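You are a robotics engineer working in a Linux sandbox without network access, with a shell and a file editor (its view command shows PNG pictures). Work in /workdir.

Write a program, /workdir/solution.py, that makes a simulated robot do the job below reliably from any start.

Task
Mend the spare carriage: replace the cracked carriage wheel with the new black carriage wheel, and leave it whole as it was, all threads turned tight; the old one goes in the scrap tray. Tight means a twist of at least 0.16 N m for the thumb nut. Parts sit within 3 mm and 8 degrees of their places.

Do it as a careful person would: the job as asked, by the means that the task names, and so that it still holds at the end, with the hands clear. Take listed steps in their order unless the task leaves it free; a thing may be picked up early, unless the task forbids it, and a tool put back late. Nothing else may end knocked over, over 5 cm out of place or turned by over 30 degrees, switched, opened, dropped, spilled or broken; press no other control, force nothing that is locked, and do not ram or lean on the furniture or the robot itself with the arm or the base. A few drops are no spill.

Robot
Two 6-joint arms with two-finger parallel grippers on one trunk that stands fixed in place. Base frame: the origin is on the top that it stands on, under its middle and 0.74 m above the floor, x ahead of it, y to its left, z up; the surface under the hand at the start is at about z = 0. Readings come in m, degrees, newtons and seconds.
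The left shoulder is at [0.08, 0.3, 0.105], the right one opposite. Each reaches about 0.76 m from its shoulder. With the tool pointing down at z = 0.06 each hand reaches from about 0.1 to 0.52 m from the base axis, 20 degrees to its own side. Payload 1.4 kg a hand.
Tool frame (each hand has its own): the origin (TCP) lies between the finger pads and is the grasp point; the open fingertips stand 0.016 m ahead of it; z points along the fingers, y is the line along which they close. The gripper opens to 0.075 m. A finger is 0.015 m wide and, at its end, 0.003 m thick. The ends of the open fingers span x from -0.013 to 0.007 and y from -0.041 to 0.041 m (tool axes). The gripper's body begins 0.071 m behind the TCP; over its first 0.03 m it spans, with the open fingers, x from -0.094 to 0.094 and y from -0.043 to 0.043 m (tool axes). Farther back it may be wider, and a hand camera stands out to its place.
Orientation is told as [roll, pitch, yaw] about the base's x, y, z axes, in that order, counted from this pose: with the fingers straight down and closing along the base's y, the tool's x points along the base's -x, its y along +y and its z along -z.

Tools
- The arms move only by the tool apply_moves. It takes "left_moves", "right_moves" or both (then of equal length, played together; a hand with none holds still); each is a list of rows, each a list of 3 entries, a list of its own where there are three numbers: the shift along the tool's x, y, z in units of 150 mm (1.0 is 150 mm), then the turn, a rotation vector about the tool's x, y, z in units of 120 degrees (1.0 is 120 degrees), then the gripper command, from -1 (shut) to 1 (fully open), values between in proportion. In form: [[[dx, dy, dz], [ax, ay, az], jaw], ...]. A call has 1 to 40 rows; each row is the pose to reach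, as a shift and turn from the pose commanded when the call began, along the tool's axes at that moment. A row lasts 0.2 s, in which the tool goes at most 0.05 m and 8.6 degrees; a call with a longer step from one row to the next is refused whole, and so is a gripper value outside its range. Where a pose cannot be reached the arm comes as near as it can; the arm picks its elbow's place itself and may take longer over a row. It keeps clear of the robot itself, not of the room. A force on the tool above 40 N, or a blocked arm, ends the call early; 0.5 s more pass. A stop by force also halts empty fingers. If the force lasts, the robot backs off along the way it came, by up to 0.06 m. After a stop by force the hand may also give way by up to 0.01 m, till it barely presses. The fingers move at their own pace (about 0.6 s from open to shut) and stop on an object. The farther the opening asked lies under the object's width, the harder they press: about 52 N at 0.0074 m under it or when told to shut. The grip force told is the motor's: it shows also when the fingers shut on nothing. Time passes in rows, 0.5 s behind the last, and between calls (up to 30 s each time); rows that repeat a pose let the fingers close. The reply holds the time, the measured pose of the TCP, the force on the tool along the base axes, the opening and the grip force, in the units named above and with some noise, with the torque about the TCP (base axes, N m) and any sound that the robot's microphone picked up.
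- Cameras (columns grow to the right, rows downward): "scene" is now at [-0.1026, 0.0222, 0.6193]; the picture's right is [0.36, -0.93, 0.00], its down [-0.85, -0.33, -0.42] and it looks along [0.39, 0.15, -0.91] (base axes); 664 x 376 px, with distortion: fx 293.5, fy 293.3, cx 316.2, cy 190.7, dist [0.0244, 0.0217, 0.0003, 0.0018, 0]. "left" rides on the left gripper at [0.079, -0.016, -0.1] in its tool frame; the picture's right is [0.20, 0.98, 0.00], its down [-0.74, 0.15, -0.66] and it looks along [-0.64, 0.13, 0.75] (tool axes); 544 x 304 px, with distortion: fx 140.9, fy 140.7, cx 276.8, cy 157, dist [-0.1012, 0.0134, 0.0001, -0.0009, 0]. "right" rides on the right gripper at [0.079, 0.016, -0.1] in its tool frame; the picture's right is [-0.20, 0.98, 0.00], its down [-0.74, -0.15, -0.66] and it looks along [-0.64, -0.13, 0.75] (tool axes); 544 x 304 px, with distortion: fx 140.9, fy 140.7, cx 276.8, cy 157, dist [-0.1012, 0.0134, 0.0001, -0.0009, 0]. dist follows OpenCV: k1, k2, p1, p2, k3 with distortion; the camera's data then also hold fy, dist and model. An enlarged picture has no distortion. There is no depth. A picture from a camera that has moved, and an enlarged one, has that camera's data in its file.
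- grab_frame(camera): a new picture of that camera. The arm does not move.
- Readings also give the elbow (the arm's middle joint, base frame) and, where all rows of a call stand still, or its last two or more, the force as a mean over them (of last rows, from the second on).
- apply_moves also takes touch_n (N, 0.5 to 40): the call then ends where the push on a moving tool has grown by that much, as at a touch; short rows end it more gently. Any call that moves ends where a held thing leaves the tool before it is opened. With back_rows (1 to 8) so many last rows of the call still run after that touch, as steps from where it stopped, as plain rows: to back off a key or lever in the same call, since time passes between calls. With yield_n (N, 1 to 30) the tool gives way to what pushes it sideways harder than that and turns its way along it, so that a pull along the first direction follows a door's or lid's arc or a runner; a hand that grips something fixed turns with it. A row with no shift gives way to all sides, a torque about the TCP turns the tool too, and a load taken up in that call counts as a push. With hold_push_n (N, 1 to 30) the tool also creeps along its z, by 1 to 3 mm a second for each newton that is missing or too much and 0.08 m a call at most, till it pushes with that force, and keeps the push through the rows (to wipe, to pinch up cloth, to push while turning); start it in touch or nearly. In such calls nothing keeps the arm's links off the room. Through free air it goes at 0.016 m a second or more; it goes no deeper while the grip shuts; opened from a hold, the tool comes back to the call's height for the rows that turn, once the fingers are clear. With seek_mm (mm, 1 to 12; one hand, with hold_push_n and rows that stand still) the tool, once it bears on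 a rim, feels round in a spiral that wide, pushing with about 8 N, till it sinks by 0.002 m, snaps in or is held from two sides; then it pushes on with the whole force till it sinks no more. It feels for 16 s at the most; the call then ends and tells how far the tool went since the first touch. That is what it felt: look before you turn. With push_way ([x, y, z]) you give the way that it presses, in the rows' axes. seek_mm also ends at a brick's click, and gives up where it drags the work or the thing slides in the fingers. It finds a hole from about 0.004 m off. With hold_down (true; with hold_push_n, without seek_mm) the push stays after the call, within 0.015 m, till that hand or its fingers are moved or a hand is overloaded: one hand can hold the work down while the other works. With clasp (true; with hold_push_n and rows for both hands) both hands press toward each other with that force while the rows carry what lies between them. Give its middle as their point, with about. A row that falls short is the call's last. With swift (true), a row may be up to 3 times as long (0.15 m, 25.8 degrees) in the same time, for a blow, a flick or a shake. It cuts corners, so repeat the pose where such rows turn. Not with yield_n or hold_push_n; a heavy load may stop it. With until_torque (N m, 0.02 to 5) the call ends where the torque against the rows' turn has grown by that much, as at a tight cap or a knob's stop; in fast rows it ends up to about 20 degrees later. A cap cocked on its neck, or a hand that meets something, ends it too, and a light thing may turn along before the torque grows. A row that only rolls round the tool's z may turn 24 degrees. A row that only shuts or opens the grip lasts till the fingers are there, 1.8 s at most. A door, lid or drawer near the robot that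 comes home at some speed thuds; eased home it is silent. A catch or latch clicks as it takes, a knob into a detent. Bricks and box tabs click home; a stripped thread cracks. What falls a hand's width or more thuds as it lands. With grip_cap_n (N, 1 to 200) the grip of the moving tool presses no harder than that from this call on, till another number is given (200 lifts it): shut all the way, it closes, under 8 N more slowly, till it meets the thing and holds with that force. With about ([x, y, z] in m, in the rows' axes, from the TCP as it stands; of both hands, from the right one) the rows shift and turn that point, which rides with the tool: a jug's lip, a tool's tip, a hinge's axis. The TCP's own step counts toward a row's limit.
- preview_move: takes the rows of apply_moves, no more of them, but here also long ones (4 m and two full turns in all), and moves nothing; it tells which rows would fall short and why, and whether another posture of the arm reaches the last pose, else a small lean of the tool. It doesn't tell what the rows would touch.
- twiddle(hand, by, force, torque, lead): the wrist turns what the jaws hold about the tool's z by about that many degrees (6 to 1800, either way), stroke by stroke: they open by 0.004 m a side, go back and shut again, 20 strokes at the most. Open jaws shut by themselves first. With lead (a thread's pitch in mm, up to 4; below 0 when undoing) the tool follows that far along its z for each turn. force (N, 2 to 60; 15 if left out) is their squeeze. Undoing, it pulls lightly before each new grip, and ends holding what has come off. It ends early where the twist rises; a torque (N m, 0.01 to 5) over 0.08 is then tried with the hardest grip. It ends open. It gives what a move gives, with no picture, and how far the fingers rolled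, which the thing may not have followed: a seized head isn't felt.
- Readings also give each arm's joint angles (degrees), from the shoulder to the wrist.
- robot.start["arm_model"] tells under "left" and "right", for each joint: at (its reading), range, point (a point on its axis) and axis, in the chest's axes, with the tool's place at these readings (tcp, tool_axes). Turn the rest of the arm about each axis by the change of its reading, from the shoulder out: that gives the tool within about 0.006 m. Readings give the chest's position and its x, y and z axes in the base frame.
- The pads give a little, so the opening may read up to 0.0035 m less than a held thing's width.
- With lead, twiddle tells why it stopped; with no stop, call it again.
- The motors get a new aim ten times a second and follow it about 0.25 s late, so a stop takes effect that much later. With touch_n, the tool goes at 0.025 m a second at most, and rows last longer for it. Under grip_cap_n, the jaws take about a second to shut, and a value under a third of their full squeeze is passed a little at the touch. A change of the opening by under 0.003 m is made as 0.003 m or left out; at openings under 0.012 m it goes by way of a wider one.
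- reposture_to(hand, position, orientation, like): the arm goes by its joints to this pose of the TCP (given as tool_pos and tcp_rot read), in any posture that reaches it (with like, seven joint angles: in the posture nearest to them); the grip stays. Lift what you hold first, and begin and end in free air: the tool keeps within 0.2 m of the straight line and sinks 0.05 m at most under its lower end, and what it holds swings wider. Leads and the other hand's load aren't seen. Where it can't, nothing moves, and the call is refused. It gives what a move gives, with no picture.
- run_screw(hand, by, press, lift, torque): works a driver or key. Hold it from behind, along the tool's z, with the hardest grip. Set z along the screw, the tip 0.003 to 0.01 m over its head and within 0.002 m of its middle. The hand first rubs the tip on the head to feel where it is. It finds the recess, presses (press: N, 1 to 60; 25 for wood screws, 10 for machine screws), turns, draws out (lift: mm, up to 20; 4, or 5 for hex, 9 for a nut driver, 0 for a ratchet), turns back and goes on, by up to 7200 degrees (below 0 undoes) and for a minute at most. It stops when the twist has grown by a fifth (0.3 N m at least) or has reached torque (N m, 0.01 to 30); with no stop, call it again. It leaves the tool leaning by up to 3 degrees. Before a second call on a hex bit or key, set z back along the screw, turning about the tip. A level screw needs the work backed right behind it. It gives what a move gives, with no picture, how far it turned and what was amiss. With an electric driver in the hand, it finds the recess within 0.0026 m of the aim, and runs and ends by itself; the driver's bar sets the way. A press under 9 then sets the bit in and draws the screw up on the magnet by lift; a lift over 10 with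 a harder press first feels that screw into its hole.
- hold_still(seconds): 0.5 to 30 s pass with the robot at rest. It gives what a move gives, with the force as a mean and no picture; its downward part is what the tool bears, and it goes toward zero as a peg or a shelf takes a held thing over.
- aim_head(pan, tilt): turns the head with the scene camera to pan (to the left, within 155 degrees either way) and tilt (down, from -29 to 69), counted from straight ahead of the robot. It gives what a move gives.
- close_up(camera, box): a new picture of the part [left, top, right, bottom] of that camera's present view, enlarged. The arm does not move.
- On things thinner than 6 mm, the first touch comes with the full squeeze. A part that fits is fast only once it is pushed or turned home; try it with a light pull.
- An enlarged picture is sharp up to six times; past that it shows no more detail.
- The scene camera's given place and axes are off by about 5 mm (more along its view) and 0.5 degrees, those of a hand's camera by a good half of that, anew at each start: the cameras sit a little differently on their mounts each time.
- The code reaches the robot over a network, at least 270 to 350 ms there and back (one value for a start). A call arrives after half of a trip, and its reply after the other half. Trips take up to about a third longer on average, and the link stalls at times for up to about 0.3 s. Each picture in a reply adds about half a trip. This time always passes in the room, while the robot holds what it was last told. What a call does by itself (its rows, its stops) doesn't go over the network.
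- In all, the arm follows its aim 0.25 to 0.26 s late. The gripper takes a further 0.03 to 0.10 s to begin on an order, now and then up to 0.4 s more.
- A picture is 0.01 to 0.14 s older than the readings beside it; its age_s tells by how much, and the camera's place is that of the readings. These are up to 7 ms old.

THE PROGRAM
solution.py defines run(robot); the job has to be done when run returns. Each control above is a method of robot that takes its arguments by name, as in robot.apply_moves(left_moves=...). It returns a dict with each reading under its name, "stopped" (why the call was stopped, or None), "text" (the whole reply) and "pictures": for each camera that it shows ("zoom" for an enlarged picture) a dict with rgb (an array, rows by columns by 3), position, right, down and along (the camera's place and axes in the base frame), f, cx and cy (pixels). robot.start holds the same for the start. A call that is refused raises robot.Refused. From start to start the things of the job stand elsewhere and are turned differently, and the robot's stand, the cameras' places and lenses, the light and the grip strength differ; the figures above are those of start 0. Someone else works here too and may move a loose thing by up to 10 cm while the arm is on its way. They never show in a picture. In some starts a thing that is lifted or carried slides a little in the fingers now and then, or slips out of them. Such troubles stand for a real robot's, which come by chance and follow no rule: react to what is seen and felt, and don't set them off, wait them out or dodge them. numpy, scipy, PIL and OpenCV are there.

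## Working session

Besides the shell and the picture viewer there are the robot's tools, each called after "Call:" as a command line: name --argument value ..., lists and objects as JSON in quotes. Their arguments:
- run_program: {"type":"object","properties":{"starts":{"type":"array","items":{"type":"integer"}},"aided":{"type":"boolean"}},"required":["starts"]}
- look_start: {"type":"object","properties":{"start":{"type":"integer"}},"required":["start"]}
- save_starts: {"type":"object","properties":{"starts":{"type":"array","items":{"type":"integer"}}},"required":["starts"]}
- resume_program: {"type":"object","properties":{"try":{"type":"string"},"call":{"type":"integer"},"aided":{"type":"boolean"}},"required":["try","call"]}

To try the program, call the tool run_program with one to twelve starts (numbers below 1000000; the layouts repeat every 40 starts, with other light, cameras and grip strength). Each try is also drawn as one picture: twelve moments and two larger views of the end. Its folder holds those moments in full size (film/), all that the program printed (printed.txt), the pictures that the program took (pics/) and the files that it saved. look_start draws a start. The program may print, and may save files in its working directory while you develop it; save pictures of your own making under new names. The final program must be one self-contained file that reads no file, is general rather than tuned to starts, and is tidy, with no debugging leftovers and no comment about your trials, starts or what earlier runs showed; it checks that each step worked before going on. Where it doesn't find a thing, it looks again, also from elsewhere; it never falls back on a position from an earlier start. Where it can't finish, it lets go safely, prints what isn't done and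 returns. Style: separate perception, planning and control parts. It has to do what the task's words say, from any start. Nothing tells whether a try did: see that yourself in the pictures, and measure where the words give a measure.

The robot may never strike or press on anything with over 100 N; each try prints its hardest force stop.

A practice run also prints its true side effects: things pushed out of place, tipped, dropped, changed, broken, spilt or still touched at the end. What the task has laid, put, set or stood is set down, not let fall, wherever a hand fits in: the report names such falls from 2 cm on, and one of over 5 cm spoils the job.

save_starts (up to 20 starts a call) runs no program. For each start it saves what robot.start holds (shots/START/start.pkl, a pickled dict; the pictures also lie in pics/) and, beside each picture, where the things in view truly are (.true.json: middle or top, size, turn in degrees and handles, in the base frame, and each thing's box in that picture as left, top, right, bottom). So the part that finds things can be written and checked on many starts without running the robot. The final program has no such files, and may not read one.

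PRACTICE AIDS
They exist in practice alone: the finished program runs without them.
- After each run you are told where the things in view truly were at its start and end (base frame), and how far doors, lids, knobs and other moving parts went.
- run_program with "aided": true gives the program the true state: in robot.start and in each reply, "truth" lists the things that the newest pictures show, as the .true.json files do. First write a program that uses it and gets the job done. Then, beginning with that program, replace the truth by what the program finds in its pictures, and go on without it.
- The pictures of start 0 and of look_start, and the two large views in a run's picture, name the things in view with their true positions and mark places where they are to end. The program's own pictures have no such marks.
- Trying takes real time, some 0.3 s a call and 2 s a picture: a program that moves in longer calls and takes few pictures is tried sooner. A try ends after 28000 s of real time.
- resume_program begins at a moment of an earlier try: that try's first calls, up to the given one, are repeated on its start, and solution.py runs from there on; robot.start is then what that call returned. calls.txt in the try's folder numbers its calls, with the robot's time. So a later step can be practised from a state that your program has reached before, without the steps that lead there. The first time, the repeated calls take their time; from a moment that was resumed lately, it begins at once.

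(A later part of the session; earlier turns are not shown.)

View /tmp/m.png

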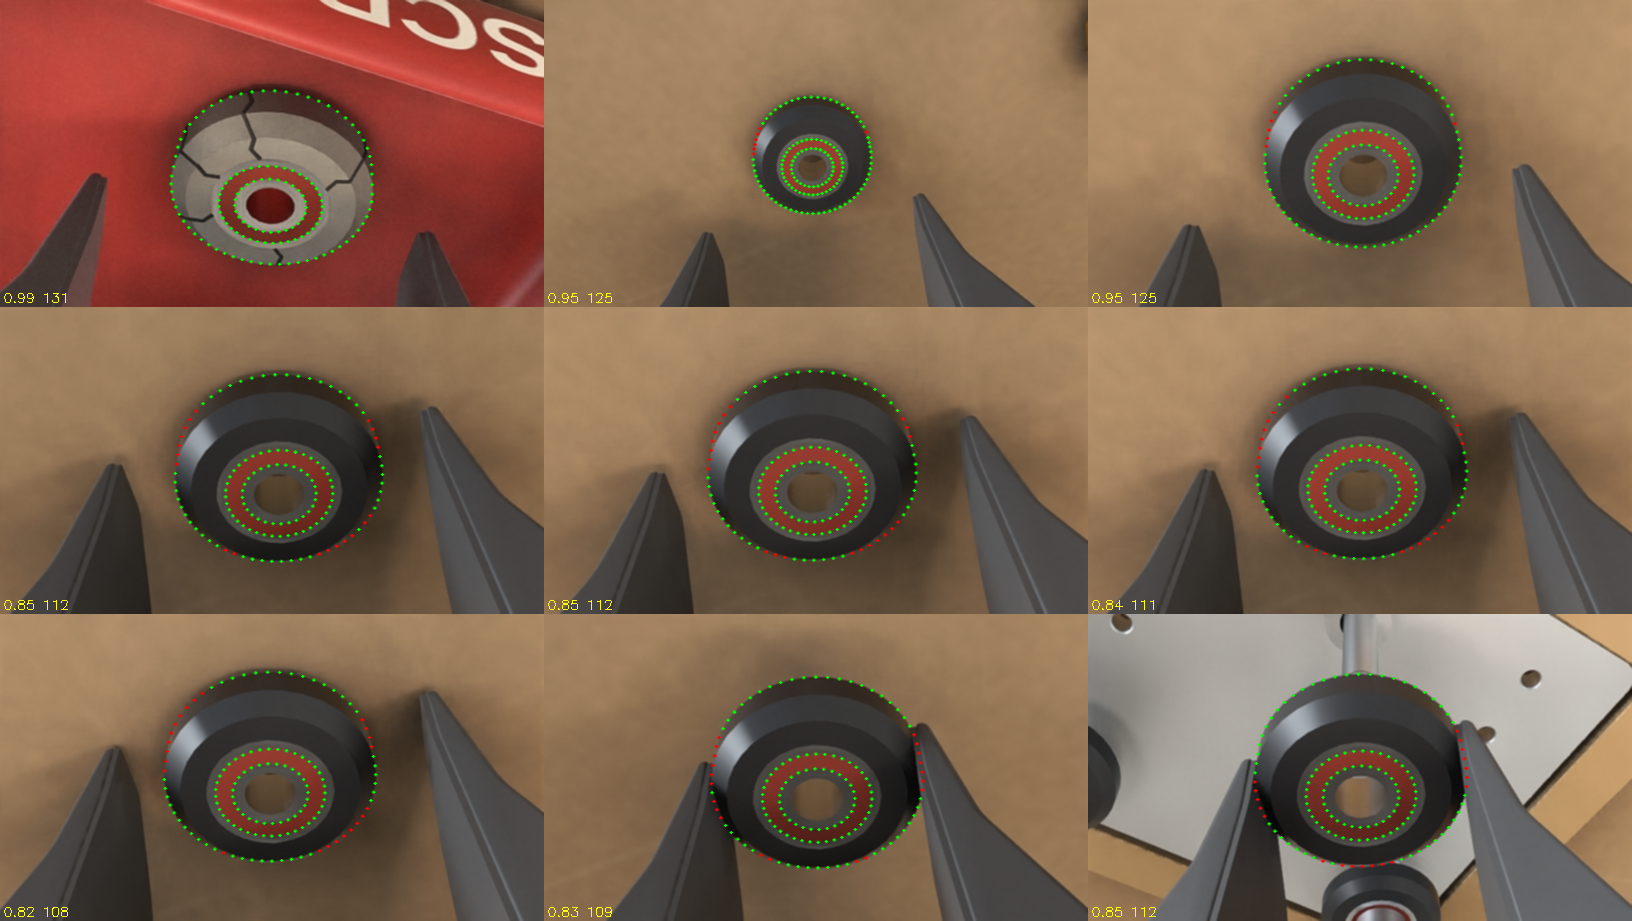

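```bash
cd /workdir && ls && wc -l src/*.py && cat src/a_geometry.py src/b_models.py
```

```text
dev
pics
runs
shots
solution.py
src
start0
  122 src/a_geometry.py
  254 src/b_models.py
  179 src/c_fit.py
  198 src/d_scene.py
   73 src/dd_eye.py
   84 src/e_kin.py
  209 src/f_plan.py
  223 src/g_arm.py
  293 src/h_worker.py
  192 src/i_job.py
 1827 total
"""Mend the spare carriage: swap its cracked wheel for the new one.

The arms are soft and their readings are millimetres and degrees off, so every
approach is measured with the hand camera against a model of the parts.

Sections: geometry, models of the things, perception, planning, control, the job.
Lengths are in metres, angles in degrees, poses are 4 x 4 matrices.
"""
import itertools

import cv2
import numpy as np
from scipy import linalg, ndimage, spatial
from scipy.spatial.transform import Rotation


# ======================================================================
# Geometry
# ======================================================================

MM = 0.001
UP = np.array([0.0, 0.0, 1.0])
FINGERS_DOWN = np.diag([-1.0, 1.0, -1.0])


def frame(rot=None, pos=None):
    out = np.eye(4)
    if rot is not None:
        out[:3, :3] = rot
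    if pos is not None:
        out[:3, 3] = pos
    return out


def shift(x=0.0, y=0.0, z=0.0):
    return frame(pos=(x, y, z))


def spin(axis, degrees):
    """Pure rotation about the axis 'x', 'y' or 'z'."""
    c, s = np.cos(np.radians(degrees)), np.sin(np.radians(degrees))
    i, j = {"x": (1, 2), "y": (2, 0), "z": (0, 1)}[axis]
    out = np.eye(4)
    out[i, i], out[i, j], out[j, i], out[j, j] = c, -s, s, c
    return out


def inverse(pose):
    return frame(pose[:3, :3].T, -pose[:3, :3].T @ pose[:3, 3])


def moved(pose, points):
    """Points carried by a pose, or by each of a stack of poses."""
    if pose.ndim == 2:
        return np.asarray(points) @ pose[:3, :3].T + pose[:3, 3]
    return np.asarray(points) @ np.swapaxes(pose[..., :3, :3], -1, -2) + pose[..., None, :3, 3]


def rotations(vectors):
    """Rotation matrices of rotation vectors (radians)."""
    return Rotation.from_rotvec(np.reshape(vectors, (-1, 3))).as_matrix().reshape(np.shape(vectors) + (3,))


def pose_error(target, pose):
    """Shift and rotation vector, along the base's axes, from a pose to a target."""
    turn = target[..., :3, :3] @ np.swapaxes(pose[..., :3, :3], -1, -2)
    vectors = Rotation.from_matrix(turn.reshape(-1, 3, 3)).as_rotvec().reshape(turn.shape[:-1])
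    return np.concatenate([target[..., :3, 3] - pose[..., :3, 3], vectors], -1)


def corrected(pose, error):
    """A pose after a shift and a turn along the base's axes."""
    out = np.array(pose)
    out[..., :3, :3] = rotations(error[..., 3:]) @ pose[..., :3, :3]
    out[..., :3, 3] += error[..., :3]
    return out


def from_twist(twist):
    """Pose from a shift and a rotation vector (radians)."""
    return frame(rotations(twist[3:]), twist[:3])


def to_twist(pose):
    return np.r_[pose[:3, 3], Rotation.from_matrix(pose[:3, :3]).as_rotvec()]


def between(a, b, share):
    """The pose that share of the way from a to b."""
    return a @ from_twist(to_twist(inverse(a) @ b) * share)


def gap(a, b):
    """Distance and angle between two poses."""
    twist = to_twist(inverse(a) @ b)
    return np.linalg.norm(twist[:3]), np.degrees(np.linalg.norm(twist[3:]))


def wrapped(degrees, period=360.0):
    return (degrees + period / 2) % period - period / 2


def bearing(vector):
    return np.degrees(np.arctan2(vector[..., 1], vector[..., 0]))


def heading(pose):
    return bearing(pose[:3, 0])


def tilt(pose):
    return np.degrees(np.arccos(np.clip(pose[2, 2], -1.0, 1.0)))


def upright(pos, yaw=0.0):
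    return frame(pos=pos) @ spin("z", yaw)


def unit(vectors):
    vectors = np.asarray(vectors, float)
    return vectors / np.maximum(np.linalg.norm(vectors, axis=-1, keepdims=True), 1e-12)


# ======================================================================
# Models of the things
# ======================================================================
# A model is a list of pieces, from the lowest up. A piece hides what lies
# under it and shows edges. Each edge says how its inside differs from its
# outside: weights on log red, green and blue, and the step that counts fully.

CONTRASTS = {
    "steel": ((0.0, 0.0, 1.0), 0.45),
    "dark": ((-0.3, -0.4, -0.3), 0.45),
    "light": ((0.3, 0.4, 0.3), 0.35),
    "brass": ((0.6, 0.4, -1.0), 0.5),
    "blue": ((-1.0, 0.0, 1.0), 0.5),
    "red": ((1.0, -1.0, 0.0), 0.4),
    "not red": ((-1.0, 1.0, 0.0), 0.4),
    "grey": ((-1.0, 0.0, 1.0), 0.25),
    "any": ((0.0, 0.0, 0.0), 0.3),
}
CONTRAST_NAMES = list(CONTRASTS)
CONTRAST_WEIGHTS = np.array([np.array(w) / step for w, step in CONTRASTS.values()], np.float32)
ANY = CONTRAST_NAMES.index("any")

# The carriage's frame: x runs from the single post to the pair, z = 0 is the table.
POSTS = np.array([[-40.0, 0.0], [36.0, 52.0], [36.0, -52.0]]) * MM
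POST_TOP, POST_SHOULDER, PITCH = 65 * MM, 60.5 * MM, 1.25 * MM
NEST_HALF = np.array([81.0, 94.0]) * MM
WHEEL_SEAT, SPACER_SEAT, TOP_PLATE_SEAT, NUT_SEAT = 20 * MM, 32 * MM, 44 * MM, 53 * MM
NUT_HEIGHT, WHEEL_HEIGHT, SPACER_HEIGHT = 14 * MM, 12 * MM, 12 * MM
TOP_PLATE_THICKNESS, BLOCK_TOP, BLOCK_MIDDLE = 8 * MM, 28 * MM, 32 * MM
TRAY_HALF, TRAY_RIM, TRAY_FLOOR = np.array([65.0, 55.0]) * MM, 30 * MM, 4 * MM
FINGERTIP, BACK_OF_HAND, LINK_RADIUS, ELBOW_RADIUS = 16 * MM, (-0.044, 0.0, -0.11), 0.05, 0.08


def edge_rows(points, tangents, contrast):
    """Edge samples as rows: point, tangent (inside on its left), contrast."""
    return np.c_[points, unit(tangents), np.full(len(points), CONTRAST_NAMES.index(contrast))]


def circle_points(radius, z, angles, centre=(0.0, 0.0)):
    return np.c_[centre[0] + radius * np.cos(angles), centre[1] + radius * np.sin(angles),
                 np.full(len(angles), z)]


def circle(radius, z, contrast, centre=(0.0, 0.0), count=24, start=0.0, sweep=2 * np.pi):
    angles = start + (np.arange(count) + 0.5) / count * sweep
    tangents = np.c_[-np.sin(angles), np.cos(angles), np.zeros(count)]
    return edge_rows(circle_points(radius, z, angles, centre), tangents, contrast)


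def line(a, b, contrast, spacing=4 * MM):
    a, b = np.array(a, float), np.array(b, float)
    count = max(1, int(round(np.linalg.norm(b - a) / spacing)))
    shares = (np.arange(count)[:, None] + 0.5) / count
    return edge_rows(a + shares * (b - a), np.tile(b - a, (count, 1)), contrast)


def rectangle(x0, x1, y0, y1):
    return np.array([[x0, y0], [x1, y0], [x1, y1], [x0, y1]])


class Piece:
    """A convex piece with edges that look the same from everywhere."""

    def __init__(self, hull=(), edges=()):
        self.hull = np.array(hull, float).reshape(-1, 3)
        self.fixed = np.vstack([np.zeros((0, 7)), *edges])

    def edges(self, eye):
        return self.fixed


class Drum(Piece):
    """An upright cylinder; its outline depends on where it is seen from."""

    def __init__(self, radius, z0, z1, contrast=None, edges=(), count=40):
        angles = np.linspace(0, 2 * np.pi, 20, endpoint=False)
        super().__init__(np.vstack([circle_points(radius, z, angles) for z in (z0, z1)]), edges)
        self.radius, self.z0, self.z1, self.contrast, self.count = radius, z0, z1, contrast, count

    def edges(self, eye):
        if self.contrast is None:
            return self.fixed
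        toward = np.arctan2(eye[1], eye[0])
        half = np.arccos(min(1.0, self.radius / max(np.hypot(eye[0], eye[1]), 1e-9)))
        near = int(self.count * half / np.pi)
        rows = [self.fixed, circle(self.radius, self.z1, self.contrast, count=self.count - near,
                                   start=toward + half, sweep=2 * (np.pi - half))]
        if near:
            rows.append(circle(self.radius, self.z0, self.contrast, count=near,
                               start=toward - half, sweep=2 * half))
            low, high = (circle_points(self.radius, z, np.array([toward - half, toward + half]))
                         for z in (self.z0, self.z1))
            rows += [line(high[0], low[0], self.contrast, 3 * MM), line(low[1], high[1], self.contrast, 3 * MM)]
        return np.vstack(rows)


class Slab(Piece):
    """An upright prism; shows the top edge of a side that faces away, else the bottom edge."""

    def __init__(self, corners, z0, z1, contrast=None, sides=None, edges=(), spacing=4 * MM):
        super().__init__([[*c, z] for c in corners for z in (z0, z1)], edges)
        if sides is None:
            sides = [(a + (b - a) * 0.06, b - (b - a) * 0.06) for a, b in zip(corners, np.roll(corners, -1, 0))]
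        self.sides = [(np.array(a), np.array(b), *(line([*a, z], [*b, z], contrast, spacing) for z in (z0, z1)))
                      for a, b in (sides if contrast else [])]

    def edges(self, eye):
        rows = [self.fixed]
        for a, b, bottom, top in self.sides:
            faces_eye = (b - a)[1] * (eye[0] - a[0]) - (b - a)[0] * (eye[1] - a[1]) > 0
            rows.append(bottom if faces_eye else top)
        return np.vstack(rows)


def placed(model, pose):
    """A model is a list of (piece, pose); this gives it at another pose."""
    return [(piece, pose @ at) for piece, at in model]


def model_of(*pieces):
    return [(piece, np.eye(4)) for piece in pieces]


def masked(model):
    """The same shape, only to hide things."""
    return [(Piece(piece.hull), at) for piece, at in model]


def make_base():
    top = 8.4 * MM
    holes = [circle(2.45 * MM, top, "dark", (x * MM, y * MM), 10) for x in (-5.1, -25.1, -45.1) for y in (-50, 50)]
    return model_of(Slab(rectangle(-61.7, 61.7, -74.7, 74.7) * MM, top, top, "steel", edges=holes))


def make_wheel(tyre):
    rings = [circle(9.4 * MM, WHEEL_HEIGHT, "red", count=28), circle(6.2 * MM, WHEEL_HEIGHT, "not red", count=20)]
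    return model_of(Drum(18.2 * MM, 2.9 * MM, 9.1 * MM, tyre), Drum(13 * MM, 11 * MM, WHEEL_HEIGHT, edges=rings))


def make_top_plate():
    def sides(*rows):
        return [(np.array(row[:2]) * MM, np.array(row[2:]) * MM) for row in rows]

    def holes(posts):
        return [circle(4.6 * MM, TOP_PLATE_THICKNESS, "any", post, 12) for post in posts]

    stem = Slab(rectangle(-55, 21, -15, 15) * MM, 0.0, TOP_PLATE_THICKNESS, "blue", edges=holes(POSTS[:1]),
                sides=sides((-51, -15, 17, -15), (17, 15, -51, 15), (-55, 11, -55, -11)), spacing=3 * MM)
    bar = Slab(rectangle(21, 51, -67, 67) * MM, 0.0, TOP_PLATE_THICKNESS, "blue", edges=holes(POSTS[1:]),
               sides=sides((21, -21, 21, -63), (25, -67, 47, -67), (51, -63, 51, 63), (47, 67, 25, 67),
                           (21, 63, 21, 21)), spacing=3 * MM)
    block = Slab(rectangle(17, 47, -10, 10) * MM, TOP_PLATE_THICKNESS, BLOCK_TOP)
    return model_of(stem, bar, block)


def make_tray():
    (x, y), corner = TRAY_HALF, 10 * MM
    sides = [((corner - x, -y), (x - corner, -y)), ((x, corner - y), (x, y - corner)),
             ((x - corner, y), (corner - x, y)), ((-x, y - corner), (-x, corner - y))]
    return model_of(Slab(rectangle(-x, x, -y, y), 1 * MM, TRAY_RIM, "red", sides=sides))


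def make_post(length):
    return model_of(Drum(4 * MM, 0.0, length))


def make_hand(opening):
    """The hand as its camera sees it, in the tool's frame."""
    tip = [(6.5, 0, 16), (-6, 0, 16), (6.5, 3, 16), (-6, 3, 16), (9, 0, -11), (-27, 0, -11), (6, 8.5, -11), (-27, 8.5, -11)]
    root = [(9, 0, -11), (-27, 0, -11), (6, 8.5, -11), (-27, 8.5, -11),
            (12, 0, -60), (-70, 0, -60), (8, 33, -60), (-70, 33, -60)]
    pieces = [Piece((np.array(points) * MM + (0, opening / 2, 0)) * (1, side, 1))
              for side in (1, -1) for points in (tip, root)]
    body = Piece([(x, y, z) for x in (-0.095, 0.012) for y in (-0.05, 0.05) for z in (-0.062, -0.12)])
    return model_of(*pieces, body)


def make_fingertips(opening):
    """The outlines of the two fingertips, in the tool's frame."""
    def tip(side):
        def at(x, y, z):
            return x * MM, side * (opening / 2 + y * MM), z * MM
        runs = [(at(4.4, 7.6, -8), at(5.8, 2.9, 13)), (at(5.5, 2.2, 15.6), at(5.5, 0.2, 15.6)),
                (at(3.5, 0, 15.6), at(-4.5, 0, 15.6)), (at(-7, 0, 13.6), at(-15, 0, 6))]
        return Piece(edges=[line(*(run if side < 0 else run[::-1]), "any", 1 * MM) for run in runs])
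    return model_of(tip(1), tip(-1))


def make_box(x0, x1, y, z0, z1):
    return Slab(rectangle(x0, x1, -y, y), z0, z1)


HAND_BODY = [make_box(-0.094, 0.012, 0.05, -0.13, -0.071), make_box(0.012, 0.094, 0.03, -0.115, -0.071),
             make_box(-0.07, 0.012, 0.06, -0.071, -0.03), make_box(-0.04, 0.01, 0.048, -0.03, FINGERTIP)]
TRUNK = [(Drum(0.055, 0.0, 0.05), np.eye(4)), (Drum(0.03, 0.05, 0.45), spin("y", -11))] + [
    (make_box(-0.045, 0.045, 0.105, 0.0, 0.015), shift(0.06, y)) for y in (-0.3, 0.3)]
NEST = model_of(make_box(-NEST_HALF[0], NEST_HALF[0], NEST_HALF[1], 0.0, 8 * MM))
TRAY_WALLS = [(make_box(half - 7 * MM, half, other, 0.0, TRAY_RIM), spin("z", turn))
              for (half, other), turns in ((TRAY_HALF, (0, 180)), (TRAY_HALF[::-1], (90, 270))) for turn in turns]
BASE = make_base()
NEW_WHEEL = make_wheel("dark")
CRACKED_WHEEL = make_wheel("any")
TOP_PLATE = make_top_plate()
NUT = model_of(Drum(14.65 * MM, 3.8 * MM, NUT_HEIGHT, "brass", [circle(4.2 * MM, NUT_HEIGHT, "any", count=16)]))
SPACER = model_of(Drum(8 * MM, 0.0, SPACER_HEIGHT, "any", [circle(4.5 * MM, SPACER_HEIGHT, "any", count=24)], 64))



class Kind:
    """A sort of thing: its model, the headings to try, and its look from afar.

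    The look is the colour that sets it off from the table (weights, and from where to where
    that counts) and the size and height of that patch. A part that gets handled also has the
    point between the pads, how high over its foot the fingertips stay, and its width there.
    """

    def __init__(self, name, model, look, turns=(0.0,), point=None, tip=None, width=None):
        self.name, self.model, self.look, self.turns = name, model, look, turns
        self.point, self.tip, self.width = point, tip, width
        self.hull = np.vstack([moved(at, piece.hull) for piece, at in model])
        self.radius, self.height = np.linalg.norm(self.hull[:, :2], axis=1).max(), self.hull[:, 2].max()
        edges = np.vstack([moved(at, piece.edges(UP)[:, :3]) for piece, at in model])
        self.footprint = edges[::max(1, len(edges) // 24)] * (1, 1, 0) + 5 * MM * UP
        self.round = len(turns) == 1
        self.opening = None if width is None else width + 17 * MM


def make_carriage(parts):
    """The carriage with these (model, pose) on it."""
    layers = [(masked(SPACER), shift(*post, WHEEL_SEAT - SPACER_HEIGHT)) for post in POSTS] + list(parts)
    for post in POSTS:
        top = max(moved(at, model[0][0].hull)[:, 2].max() for model, at in layers
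                  if model is TOP_PLATE or np.allclose(at[:2, 3], post))
        if top < POST_TOP:
            layers.append((make_post(POST_TOP - top), shift(*post, top)))
    return BASE + [entry for model, at in sorted(layers, key=lambda layer: layer[1][2, 3]) for entry in placed(model, at)]


BLUE, RED, BRASS = ((-1, 0, 1), (0.6, 0.9)), ((1, -1, 0), (0.2, 0.4)), ((0.2, 0.8, -1), (0.12, 0.35))
BLACK, GREY = ((-0.6, -0.7, 0.3), (0.1, 0.45)), ((-1, 0, 1), (0.1, 0.35))
ALL_ROUND = tuple(range(0, 360, 10))
WHOLE_CARRIAGE = make_carriage([(TOP_PLATE, shift(z=TOP_PLATE_SEAT))] + [
    (model, shift(*post, z)) for post in POSTS
    for model, z in ((masked(NEW_WHEEL), WHEEL_SEAT), (masked(SPACER), SPACER_SEAT), (NUT, NUT_SEAT))])

CARRIAGE_KIND = Kind("carriage", WHOLE_CARRIAGE, (*BLUE, 0.05, 0.05), ALL_ROUND)
TRAY_KIND = Kind("scrap tray", make_tray(), (*RED, 0.06, 0.015), ALL_ROUND[:18])
TOP_PLATE_KIND = Kind("top plate", TOP_PLATE, (*BLUE, 0.05, 0.008), ALL_ROUND, (BLOCK_MIDDLE, 0, 18 * MM), 11 * MM, 20 * MM)
NUT_KIND = Kind("thumb nut", NUT, (*BRASS, 0.016, 0.01), point=(0, 0, 9 * MM), tip=3 * MM, width=30 * MM)
SPACER_KIND = Kind("spacer", SPACER, (*GREY, 0.011, 0.007), point=(0, 0, 7 * MM), tip=2.5 * MM, width=16 * MM)
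NEW_WHEEL_KIND, CRACKED_WHEEL_KIND = (
    Kind(name, model, (*colour, 0.02, 0.007), point=(0, 0, 6 * MM), tip=1.5 * MM, width=37 * MM)
    for name, model, colour in (("new wheel", NEW_WHEEL, BLACK), ("cracked wheel", CRACKED_WHEEL, GREY)))
```

```bash
cd /workdir && cat src/g_arm.py
```

```text
# ======================================================================
# Control: one arm
# ======================================================================

class Trouble(Exception):
    """A step did not work."""


class Drift:
    """Learns how far the tool truly lies from where it is read.

    A Gaussian process: offsets of the joints, the tool and the base, a part that
    varies smoothly with the posture, and a part that fades as the joints move on.
    """

    JOINT_OFFSETS = np.array([1.0, 1.5, 1.5, 2.0, 2.0, 4.0])
    BY_POSTURE = np.diag(spread(1.2 * MM, 0.2) ** 2)
    FADING = np.diag(spread(0.6 * MM, 0.1) ** 2)
    POSTURE_SPAN = np.array([30.0, 25.0, 35.0, 35.0, 30.0, 80.0])
    MEMORY = 90

    def __init__(self, chain):
        self.chain, self.records, self.travel = chain, [], 0.0

    def causes(self, joints):
        """What each of the steady offsets does to the tool's pose."""
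        pose, slopes = self.chain.pose_and_slopes(joints)
        tool = np.zeros_like(slopes)
        tool[..., :3, :3] = tool[..., 3:, 3:] = pose[..., :3, :3]
        base = np.zeros_like(slopes[..., :3]) + np.eye(6)[:, :3] * 6 * MM
        return np.concatenate([slopes * self.JOINT_OFFSETS, tool * spread(2 * MM, 0.7), base], -1)

    def nearness(self, joints):
        return np.exp(-0.5 * (((self.joints - joints[..., None, :]) / self.POSTURE_SPAN) ** 2).sum(-1))

    def freshness(self, travel):
        return np.exp(-np.abs(self.travels - np.asarray(travel)[..., None]) / 25.0)

    def add(self, joints, error, covariance):
        self.records = self.records[1 - self.MEMORY:] + [(joints, self.travel, error, covariance)]
        self.joints, self.travels, errors, covariances = (np.array(column) for column in zip(*self.records))
        causes = np.vstack(self.causes(self.joints))
        matrix = (causes @ causes.T + np.kron(self.nearness(self.joints), self.BY_POSTURE)
                  + np.kron(self.freshness(self.travels), self.FADING)
                  + linalg.block_diag(*(covariances + np.diag(spread(0.1 * MM, 0.05) ** 2))))
        weights = np.linalg.solve(matrix, errors.ravel())
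        self.offsets, self.weights = causes.T @ weights, weights.reshape(-1, 6)

    def error(self, joints):
        if not self.records:
            return np.zeros(np.shape(joints))
        return (self.causes(joints) @ self.offsets + self.nearness(joints) @ self.weights @ self.BY_POSTURE
                + self.freshness(self.travel) @ self.weights @ self.FADING)


class Arm:
    """Moves one arm in true poses, making up for its joints' friction and its readings' drift."""

    FULL_OPENING, SHUT = 0.075, 0.0
    ROW_SHIFT, ROW_TURN, CALL_ROWS = 0.046, 8.3, 40

    def __init__(self, robot, side):
        self.robot, self.side, self.chain = robot, side, Chain(robot.start, side)
        self.drift, self.joints = Drift(self.chain), self.chain.rest
        self.take_reading(robot.start)
        self.aim, self.jaw, self.in_step = self.read, 1.0, False
        self.play, self.sag = np.zeros(6), np.zeros(6)
        self.wide = Picture(robot.start["pictures"][side])
        self.mount, self.calibrated = inverse(self.read) @ self.wide.pose, False
        self.rest = self.chain.joints_for(self.hovering(0.0, 0.2))[0]

    # ---- state

    def take_reading(self, reply):
        def value(name):
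            return reply[self.side + "_" + name]

        self.stopped = reply.get("stopped")
        self.read = frame(Rotation.from_euler("xyz", value("tcp_rot"), degrees=True).as_matrix() @ FINGERS_DOWN,
                          value("tool_pos"))
        self.angles = [float(angle) for angle in value("joint angles")]
        joints = self.chain.joints_for(self.read, np.array(self.angles)[self.chain.moving])[0]
        self.drift.travel += np.abs(joints - self.joints).sum()
        self.joints, self.opening, self.twist = joints, value("opening"), value("torque")[2]

    @property
    def tool(self):
        """The true pose of the tool, as far as it is known."""
        return corrected(self.read, self.drift.error(self.joints))

    @property
    def camera(self):
        return self.tool @ self.mount

    def hovering(self, swing, reach):
        """A pose of the tool well over the table, so far round and out from the arm's foot."""
        return upright((*self.chain.foot, 0.15), swing) @ shift(reach) @ frame(FINGERS_DOWN)

    def tool_at(self, joints):
        return corrected(self.chain.pose(joints), self.drift.error(joints))

    def joints_for(self, tool, seed=None, **options):
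        """The joint readings that bring the tool truly to a pose, and how far they fall short."""
        joints, short = self.chain.joints_for(tool, seed, **options)
        for _ in range(2 if self.drift.records else 0):
            joints, short = self.chain.joints_for(corrected(tool, -self.drift.error(joints)), joints, **options)
        return joints, short

    def lag(self, joints):
        """How far each joint trails its command; it grows with the weight that the joint bears."""
        reach = np.linalg.norm(self.chain.pose(joints)[:2, 3] - self.chain.foot)
        return np.array([0.45, np.interp(reach, (0.19, 0.43), (0.55, 1.15)), 1.05, 0.8, 0.7, 0.7])

    # ---- commands: lists of joint postures, one a row

    def lead(self, postures):
        """Commands that take the joints through postures, each ahead of its joint by the joint's lag."""
        commands, last, lag = [], self.joints, self.lag(postures[-1])
        for joints in postures:
            self.play = np.clip(self.play + 8.0 * (joints - last), -lag, lag)
            commands.append(joints + self.play)
            last = joints
        return commands

    def tremor(self, end, rows, first=None):
        """Commands that shake off the joints' friction with a fading tremor at a posture, or on the way to it."""
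        first = end if first is None else first
        sizes = np.linspace(2.8, 0.7, rows) * (-1) ** np.arange(rows)
        sizes[0] /= 2
        shares = np.minimum(1.0, np.arange(1, rows + 1) / (0.6 * rows))
        swing, self.play = self.lag(end) * (1, 1, -1, -1, 1, 1), np.zeros(6)
        return [first + share * (end - first) + size * swing for share, size in zip(shares, sizes)] + [end]

    def send(self, commands, opening=None, **options):
        """Set the fingers, then play the commands. False if the robot stopped early."""
        poses, last = [], self.aim
        if opening is not None:
            self.jaw = float(np.clip(2 * opening / self.FULL_OPENING - 1, -1, 1))
            poses.append(last)
        for pose in self.chain.pose(np.array(commands) + self.sag) if len(commands) else ():
            distance, angle = gap(last, pose)
            parts = int(max(distance / self.ROW_SHIFT, angle / self.ROW_TURN)) + 1
            poses += [between(last, pose, k / parts) for k in range(1, parts + 1)]
            last = pose
        for first in range(0, len(poses), self.CALL_ROWS):
            batch = poses[first:first + self.CALL_ROWS]
            twists = [to_twist(inverse(self.aim) @ pose).round(7) for pose in batch]
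            moves = [[(twist[:3] / 0.15).tolist(), (np.degrees(twist[3:]) / 120).tolist(), self.jaw] for twist in twists]
            self.take_reading(self.robot.apply_moves(**{self.side + "_moves": moves}, **options))
            self.aim = batch[-1]
            if self.stopped:
                self.aim, self.play, self.in_step = self.read, np.zeros(6), False
                return False
        return True

    def get_in_step(self):
        """Give the arm an absolute command where it stands, so that later relative ones are exact."""
        if self.in_step:
            return
        aim = self.read
        angles = Rotation.from_matrix(aim[:3, :3] @ FINGERS_DOWN).as_euler("xyz", degrees=True)
        try:
            self.take_reading(self.robot.reposture_to(hand=self.side, position=aim[:3, 3].tolist(),
                                                      orientation=angles.tolist(), like=self.angles))
        except self.robot.Refused:
            return
        self.aim, self.play, self.in_step = aim, np.zeros(6), not self.stopped

    # ---- moves

    def move(self, commands, opening=None):
        """A move that is meant to run to its end."""
        if not self.send(commands, opening):
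            raise Trouble(self.stopped)

    def line(self, tool, pace=6 * MM, start=None):
        """Postures along a straight line; 'pace' is the way of one row."""
        start = self.tool if start is None else start
        distance, angle = gap(start, tool)
        rows = int(max(distance / pace, angle / 6.0)) + 1
        return self.joints_for(np.array([between(start, tool, k / rows) for k in range(1, rows + 1)]), self.joints)[0]

    def glide(self, tool, pace=6 * MM, start=None, opening=None):
        self.move(self.lead(self.line(tool, pace, start)), opening)

    def settle(self, postures, opening=None, rows=14):
        """In free air, go through postures and come to rest at the last; learns how the joints hang back."""
        self.move(self.lead(postures) + self.tremor(postures[-1], rows), opening)
        self.sag = np.clip(self.sag + 0.35 * np.clip(postures[-1] - self.joints, -0.6, 0.6), -1.5, 1.5)

    def press(self, tool, start, rows=20):
        """Tremble on the way to a pose that may lie beyond what the hand touches."""
        first, end = self.joints_for(np.array([start, tool]), self.joints)[0]
        self.move(self.tremor(end, rows, first))

    # ---- the hand camera

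    def close_up(self, points, margin=10):
        """An enlarged picture round points given in the camera's frame."""
        points = points[points[:, 2] > 0.25 * np.linalg.norm(points, axis=1)]
        if not len(points):
            raise Trouble("the thing to look at is out of the hand camera's view")
        return close_up(self.robot, self.side, self.wide, points, margin)

    def calibrate(self):
        """Find how the camera sits on the hand from the fingertips' outlines."""
        if not self.calibrated:
            guess = inverse(self.mount)
            tips = np.array([(0.0, side * self.opening / 2, z) for side in (1, -1) for z in (-10 * MM, FINGERTIP)])
            fit = Fit(self.close_up(moved(guess, tips), 14), make_fingertips(self.opening), guess, spread(4 * MM, 0.3))
            if fit.solve(30, scales=(0.96, 1.0, 1.04)).share > 0.85:
                self.mount, self.calibrated = inverse(fit.pose), True

    def learn_pose(self, fit, thing, doubt=np.zeros(6)):
        """Take in a fit of a thing whose pose is known up to a doubt: it tells where the tool truly is."""
        tool = thing @ inverse(fit.pose) @ inverse(self.mount)
        lever = moved(inverse(thing), tool[:3, 3])
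        spreading = np.kron(np.eye(2), thing[:3, :3]) @ np.block(
            [[np.eye(3), np.cross(np.eye(3), lever).T], [np.zeros((3, 3)), np.eye(3)]])
        covariance = 2.0 * fit.covariance + np.diag(doubt ** 2)
        self.drift.add(self.joints, pose_error(tool, self.read), spreading @ covariance @ spreading.T)
```

```bash
cd /workdir && cat src/h_worker.py
```

```text
# ======================================================================
# Control: handling the parts
# ======================================================================

class Worker:
    """What one arm can do at the bench. 'part' is what it holds, 'hold' that part's pose in the tool's frame."""

    FREE_LIFT, RUN_OUT = POST_SHOULDER - NUT_SEAT, 120.0
    SNUG_TWIST, TIGHT_TWIST = 0.2, 0.33
    NUDGES = [(0.0, 0.0)] * 2 + [(radius * np.cos(angle), radius * np.sin(angle)) for radius in (1.6 * MM, 3.2 * MM)
                                 for angle in np.radians([0, 180, 90, 270, 45, 225, 135, 315])]

    def __init__(self, bench, arm, other):
        self.bench, self.arm, self.other, self.eye = bench, arm, other, Eye(bench, arm)
        self.part, self.hold = None, None

    def planner(self, part=None):
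        return Planner(self.bench, self.arm, self.other, part)

    @property
    def load(self):
        return placed(self.part.kind.model, self.arm.tool @ self.hold) if self.part else []

    # ---- moving about

    def rise(self, height, pace=5 * MM):
        self.arm.get_in_step()
        self.arm.glide(raised(self.arm.tool, height), pace)

    def get_clear(self):
        """Go straight up until the fingers and what they hold are free of the posts and the table."""
        tool = self.arm.tool
        points = moved(tool, finger_points(self.arm.opening)[:6])
        if self.part is not None:
            points = np.vstack([points, moved(tool @ self.hold, self.part.kind.hull)])
        over_carriage = self.bench.parts and (np.abs(moved(inverse(self.bench.carriage), points)[:, :2]) < NEST_HALF).all(1).any()
        missing = (OVER_POSTS if over_carriage else TRAY_RIM + 10 * MM) - points[:, 2].min()
        if missing > 8 * MM:
            self.rise(missing, 3 * MM)

    def travel(self, tool, opening=None):
        arm = self.arm
        self.get_clear()
        arm.get_in_step()
        load = moved(self.hold, self.part.kind.hull[::3]) if self.part else ()
        postures = self.planner(self.part).route(tool, arm.opening if opening is None else opening, load)
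        arm.move(arm.lead(postures), opening)

    def rest(self):
        if np.abs(self.arm.joints - self.arm.rest).max() > 5.0:
            self.travel(self.arm.tool_at(self.arm.rest), Arm.FULL_OPENING)

    def recover(self):
        """Note if the held part is gone, open an empty hand, and get clear."""
        arm, part = self.arm, self.part
        if part is not None and not self.grips(part.kind):
            self.part, part.place, part.pose = None, "lost", arm.tool @ self.hold
        if self.part is None and arm.jaw == -1.0:
            arm.move([], max(arm.opening + 0.015, 0.04))
        self.get_clear()

    def look_at(self, part, near):
        """Measure where a part stands relative to the hand."""
        if part.place == "carriage":
            self.eye.carriage(unsure=part)
        elif not self.eye.locate(part, self.load, near):
            part.place = "lost"
            raise Trouble(f"the {part.kind.name} is not where it was")

    def close_in(self, part, grip, yaw):
        """Bring the open fingers round a part; a round one is thought of as having that heading."""
        def goal(height=0.0):
            pose = self.bench.pose_of(part)
            return raised(upright(pose[:3, 3], yaw if part.kind.round else heading(pose)) @ grip, height)

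        arm, on_post = self.arm, part.place == "carriage"
        height = rise_for(self.bench.pose_of(part), on_post)
        if on_post and not self.eye.knows_carriage:
            self.travel(goal(height + 0.03), part.kind.opening)
            self.look_at(part, False)
        self.travel(goal(height), part.kind.opening)
        self.look_at(part, False)
        arm.glide(goal(0.6 * height))
        self.look_at(part, True)
        arm.settle(arm.line(goal(3 * MM)))
        for _ in range(4):
            self.look_at(part, True)
            arm.settle(arm.line(goal()))
            if gap(arm.tool, goal())[0] < 1.6 * MM:
                return
        if gap(arm.tool, goal())[0] > 4 * MM:
            raise Trouble(f"the fingers do not get round the {part.kind.name}")

    # ---- taking and putting

    def grips(self, kind):
        return -4.5 * MM < self.arm.opening - kind.width < 2 * MM

    def check_hold(self):
        """Measure how the part lies in the fingers."""
        hold = self.eye.hold_on(self.part.kind, self.hold) if self.grips(self.part.kind) else None
        if hold is None:
            raise Trouble(f"the {self.part.kind.name} is not held properly")
        self.hold = hold

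    def pull_free(self, part):
        """Pull lightly on a part on its post; False if the carriage comes along with it."""
        arm = self.arm
        start, read = arm.tool, arm.read[2, 3]
        for height in np.array([6.0, 10.0, 14.0]) * MM:
            arm.glide(raised(start, height), 1.5 * MM)
            self.eye.carriage(unsure=part)
            if arm.tool[2, 3] > start[2, 3] + 2.5 * MM:
                return True
            if arm.read[2, 3] > read + 5 * MM:
                break
        arm.glide(start, 1.5 * MM)
        return False

    def take(self, part, transfer):
        """Grip a part and lift it clear."""
        arm, on_post = self.arm, part.place == "carriage"
        self.close_in(part, transfer.grip, heading(transfer.start))
        arm.move([], Arm.SHUT)
        if not self.grips(part.kind):
            raise Trouble(f"the fingers did not close on the {part.kind.name}")
        pose = self.bench.pose_of(part)
        pose = upright(pose[:3, 3], heading(transfer.start if part.kind.round else pose))
        hold = self.eye.hold_on(part.kind, inverse(arm.tool) @ pose)
        if hold is None:
            raise Trouble(f"the {part.kind.name} is not seen between the fingers")
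        if on_post and not self.pull_free(part):
            part.lift = max(part.lift - PITCH, 0.0)
            raise Trouble(f"the {part.kind.name} does not come off its post")
        self.part, self.hold, part.place = part, hold, "hand"
        arm.glide(raised(pose, rise_for(pose, on_post)) @ inverse(hold), 3 * MM if on_post else 5 * MM)
        self.check_hold()

    def release(self, place):
        """Ease the press and open the fingers."""
        part, arm = self.part, self.arm
        arm.glide(arm.tool)
        pose = arm.tool @ self.hold
        arm.move([], part.kind.opening)
        self.part, part.place = None, place
        return pose

    def set_down(self, end, place):
        """Stand the held part on the table or in the tray."""
        part, arm, tray = self.part, self.arm, self.bench.tray
        self.travel(raised(end, 0.045) @ inverse(self.hold))
        self.check_hold()
        if place == "tray":
            within = inverse(tray.pose) @ end
            self.look_at(tray, False)
            end = tray.pose @ within
        aim = end @ inverse(self.hold)
        arm.glide(raised(aim, 0.03))
        arm.settle(arm.line(raised(aim, 6 * MM)), rows=10)
        arm.glide(raised(aim, -4 * MM), 1.5 * MM)
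        if (arm.tool @ self.hold)[2, 3] > end[2, 3] + 5 * MM:
            raise Trouble(f"something is in the way of the {part.kind.name}")
        pose = self.release(place)
        part.pose = upright((*pose[:2, 3], end[2, 3]), heading(pose))
        self.rise(0.02)
        self.look_at(part, True)
        self.rise(0.025)

    def fit_on(self, end):
        """Thread the held part onto its post and slide it down; a nut stops where the thread begins."""
        part, arm = self.part, self.arm
        floor = POST_SHOULDER if part.kind is NUT_KIND else end[2, 3]
        bias = np.zeros(3)

        def aim(z, nudge=(0.0, 0.0)):
            return upright((*(end[:2, 3] + bias[:2] + nudge), z), heading(end) + bias[2]) @ inverse(self.hold)

        def measure():
            self.eye.carriage(self.load)
            self.check_hold()
            return arm.tool @ self.hold

        self.travel(aim(OVER_POSTS + (0.0 if self.eye.knows_carriage else 0.03)))
        measure()
        arm.settle(arm.line(aim(POST_TOP + 6 * MM)))
        level = measure()[2, 3]
        for nudge in self.NUDGES:
            arm.press(aim(min(level, POST_TOP) - 8 * MM, nudge), aim(min(level, POST_TOP) + 3 * MM, nudge))
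            pose = measure()
            level = pose[2, 3]
            if floor + 2 * MM < level < POST_SHOULDER - 2.5 * MM:
                arm.glide(aim(floor + 2 * MM), 2.5 * MM)
                arm.press(aim(floor - 4 * MM), aim(floor + 2 * MM), 10)
                pose = measure()
                level = pose[2, 3]
            miss = np.r_[end[:2, 3] + nudge - pose[:2, 3], 0.0 if part.kind.round else wrapped(heading(end) - heading(pose))]
            if level < floor + 1.8 * MM and np.linalg.norm(end[:2, 3] - pose[:2, 3]) < 3 * MM:
                break
            bias += 0.6 * miss
        else:
            raise Trouble(f"the {part.kind.name} does not go onto its post")
        self.release("carriage")
        part.lift = floor - end[2, 3]
        self.rise(rise_for(self.bench.pose_of(part), True))
        self.eye.carriage(unsure=part)
        seat = self.bench.pose_of(part)
        pose = self.eye.part(part.kind, seat, spread((0.5 * MM, 0.5 * MM, 4 * MM), (2.0, 2.0, 0.01 if part.kind.round else 1.0)))
        if pose is None or gap(pose, seat)[0] > 2.5 * MM:
            part.place, part.pose = "lost", seat
            raise Trouble(f"the {part.kind.name} is not seen in its place")

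    # ---- turning the thumb nuts

    def arc(self, nut, strokes, start, end, step, climb=0.0):
        """Postures that take the hand round a nut from one heading to another, and up by 'climb'."""
        shares = np.linspace(0.0, 1.0, int(np.ceil(abs(end - start) / step)) + 1)[1:]
        foot = self.bench.pose_of(nut)[:3, 3]
        tools = [upright(foot + share * climb * UP, start + share * (end - start)) @ strokes.grip for share in shares]
        return self.arm.joints_for(np.array(tools), self.arm.joints)[0]

    def turn(self, nut, strokes, start, end, step=7.5, **options):
        """Grip the nut and turn it, following its thread. False if the twist ended that early."""
        arm = self.arm
        climb = np.clip(nut.lift + PITCH * (end - start) / 360.0, 0.0, self.FREE_LIFT) - nut.lift
        postures = self.arc(nut, strokes, start, end, step, climb + np.sign(end - start) * MM)
        whole = arm.send(arm.lead([*postures, postures[-1]]), Arm.SHUT, **options)
        if not self.grips(NUT_KIND) or not (whole or options):
            raise Trouble(arm.stopped or "the fingers lost the thumb nut")
        nut.lift += climb if whole else 0.0
        return whole

    def swing_back(self, nut, strokes, end):
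        """Open the fingers and take them round the nut to a heading."""
        arm = self.arm
        if not arm.in_step:
            arm.move([], NUT_KIND.opening)
            arm.get_in_step()
        start = end + wrapped(heading(arm.tool @ inverse(strokes.grip)) - end)
        arm.settle(self.arc(nut, strokes, start, end + 1e-3, 7.5), NUT_KIND.opening, 10)

    def unscrew(self, nut, strokes):
        """Turn a nut until it sits loose on the end of its post."""
        self.close_in(nut, strokes.grip, strokes.low)
        span, bias = strokes.high - strokes.low, self.eye.lift_of(nut) if nut.tight else 0.0
        nut.tight, to_go = False, 360 * (self.FREE_LIFT - nut.lift) / PITCH + self.RUN_OUT
        for count in range(1, int(14 * 360 / span)):
            options = {"until_torque": self.SNUG_TWIST} if to_go < 360 + self.RUN_OUT else {}
            to_go -= span if self.turn(nut, strokes, strokes.low, strokes.high, **options) else 0.5 * span
            self.swing_back(nut, strokes, strokes.low)
            if count % 3 == 0 or to_go <= 0:
                nut.lift = float(np.clip(self.eye.lift_of(nut) - bias, 0.0, self.FREE_LIFT))
                if nut.lift < self.FREE_LIFT - 0.6 * PITCH:
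                    to_go = 360 * (self.FREE_LIFT - nut.lift) / PITCH + self.RUN_OUT
            if to_go <= 0:
                nut.lift = self.FREE_LIFT
                self.rise(rise_for(self.bench.pose_of(nut), True))
                return
        raise Trouble("the thumb nut does not come loose")

    def tighten(self, nut, strokes, friction):
        """Turn on in small steps until the twist, less the joints' own friction, is ample."""
        arm, yaw = self.arm, strokes.high
        arm.move([], Arm.SHUT)
        while yaw > strokes.low + 4.0 and self.grips(NUT_KIND):
            step = 4.0 if yaw == strokes.high or arm.twist - friction < 0.5 * self.TIGHT_TWIST else 2.0
            postures = self.arc(nut, strokes, yaw, yaw - step, 2.0)
            arm.move(arm.lead([*postures, postures[-1], postures[-1]]))
            yaw -= step
            if arm.twist - friction >= self.TIGHT_TWIST:
                return self.grips(NUT_KIND)
        return False

    def screw_down(self, nut, strokes):
        """Turn a nut down its thread and tight."""
        self.close_in(nut, strokes.grip, strokes.high)
        span, frictions = strokes.high - strokes.low, []
        for count in range(1, int(14 * 360 / span)):
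            free = self.turn(nut, strokes, strokes.high, strokes.low, 4.0 if nut.lift < PITCH else 7.5,
                             until_torque=self.SNUG_TWIST)
            frictions += [self.arm.twist] if free else []
            self.swing_back(nut, strokes, strokes.high)
            if count % 3 == 0 or not free:
                nut.lift = float(np.clip(self.eye.lift_of(nut), 0.0, self.FREE_LIFT))
            if not free and nut.lift < PITCH:
                if self.tighten(nut, strokes, max(np.median(frictions or [0.1]), 0.0)):
                    self.arm.move([], NUT_KIND.opening)
                    self.rise(rise_for(self.bench.pose_of(nut), True))
                    nut.lift, nut.tight = 0.0, True
                    return
                self.swing_back(nut, strokes, strokes.high)
        raise Trouble("the thumb nut does not get tight")
```

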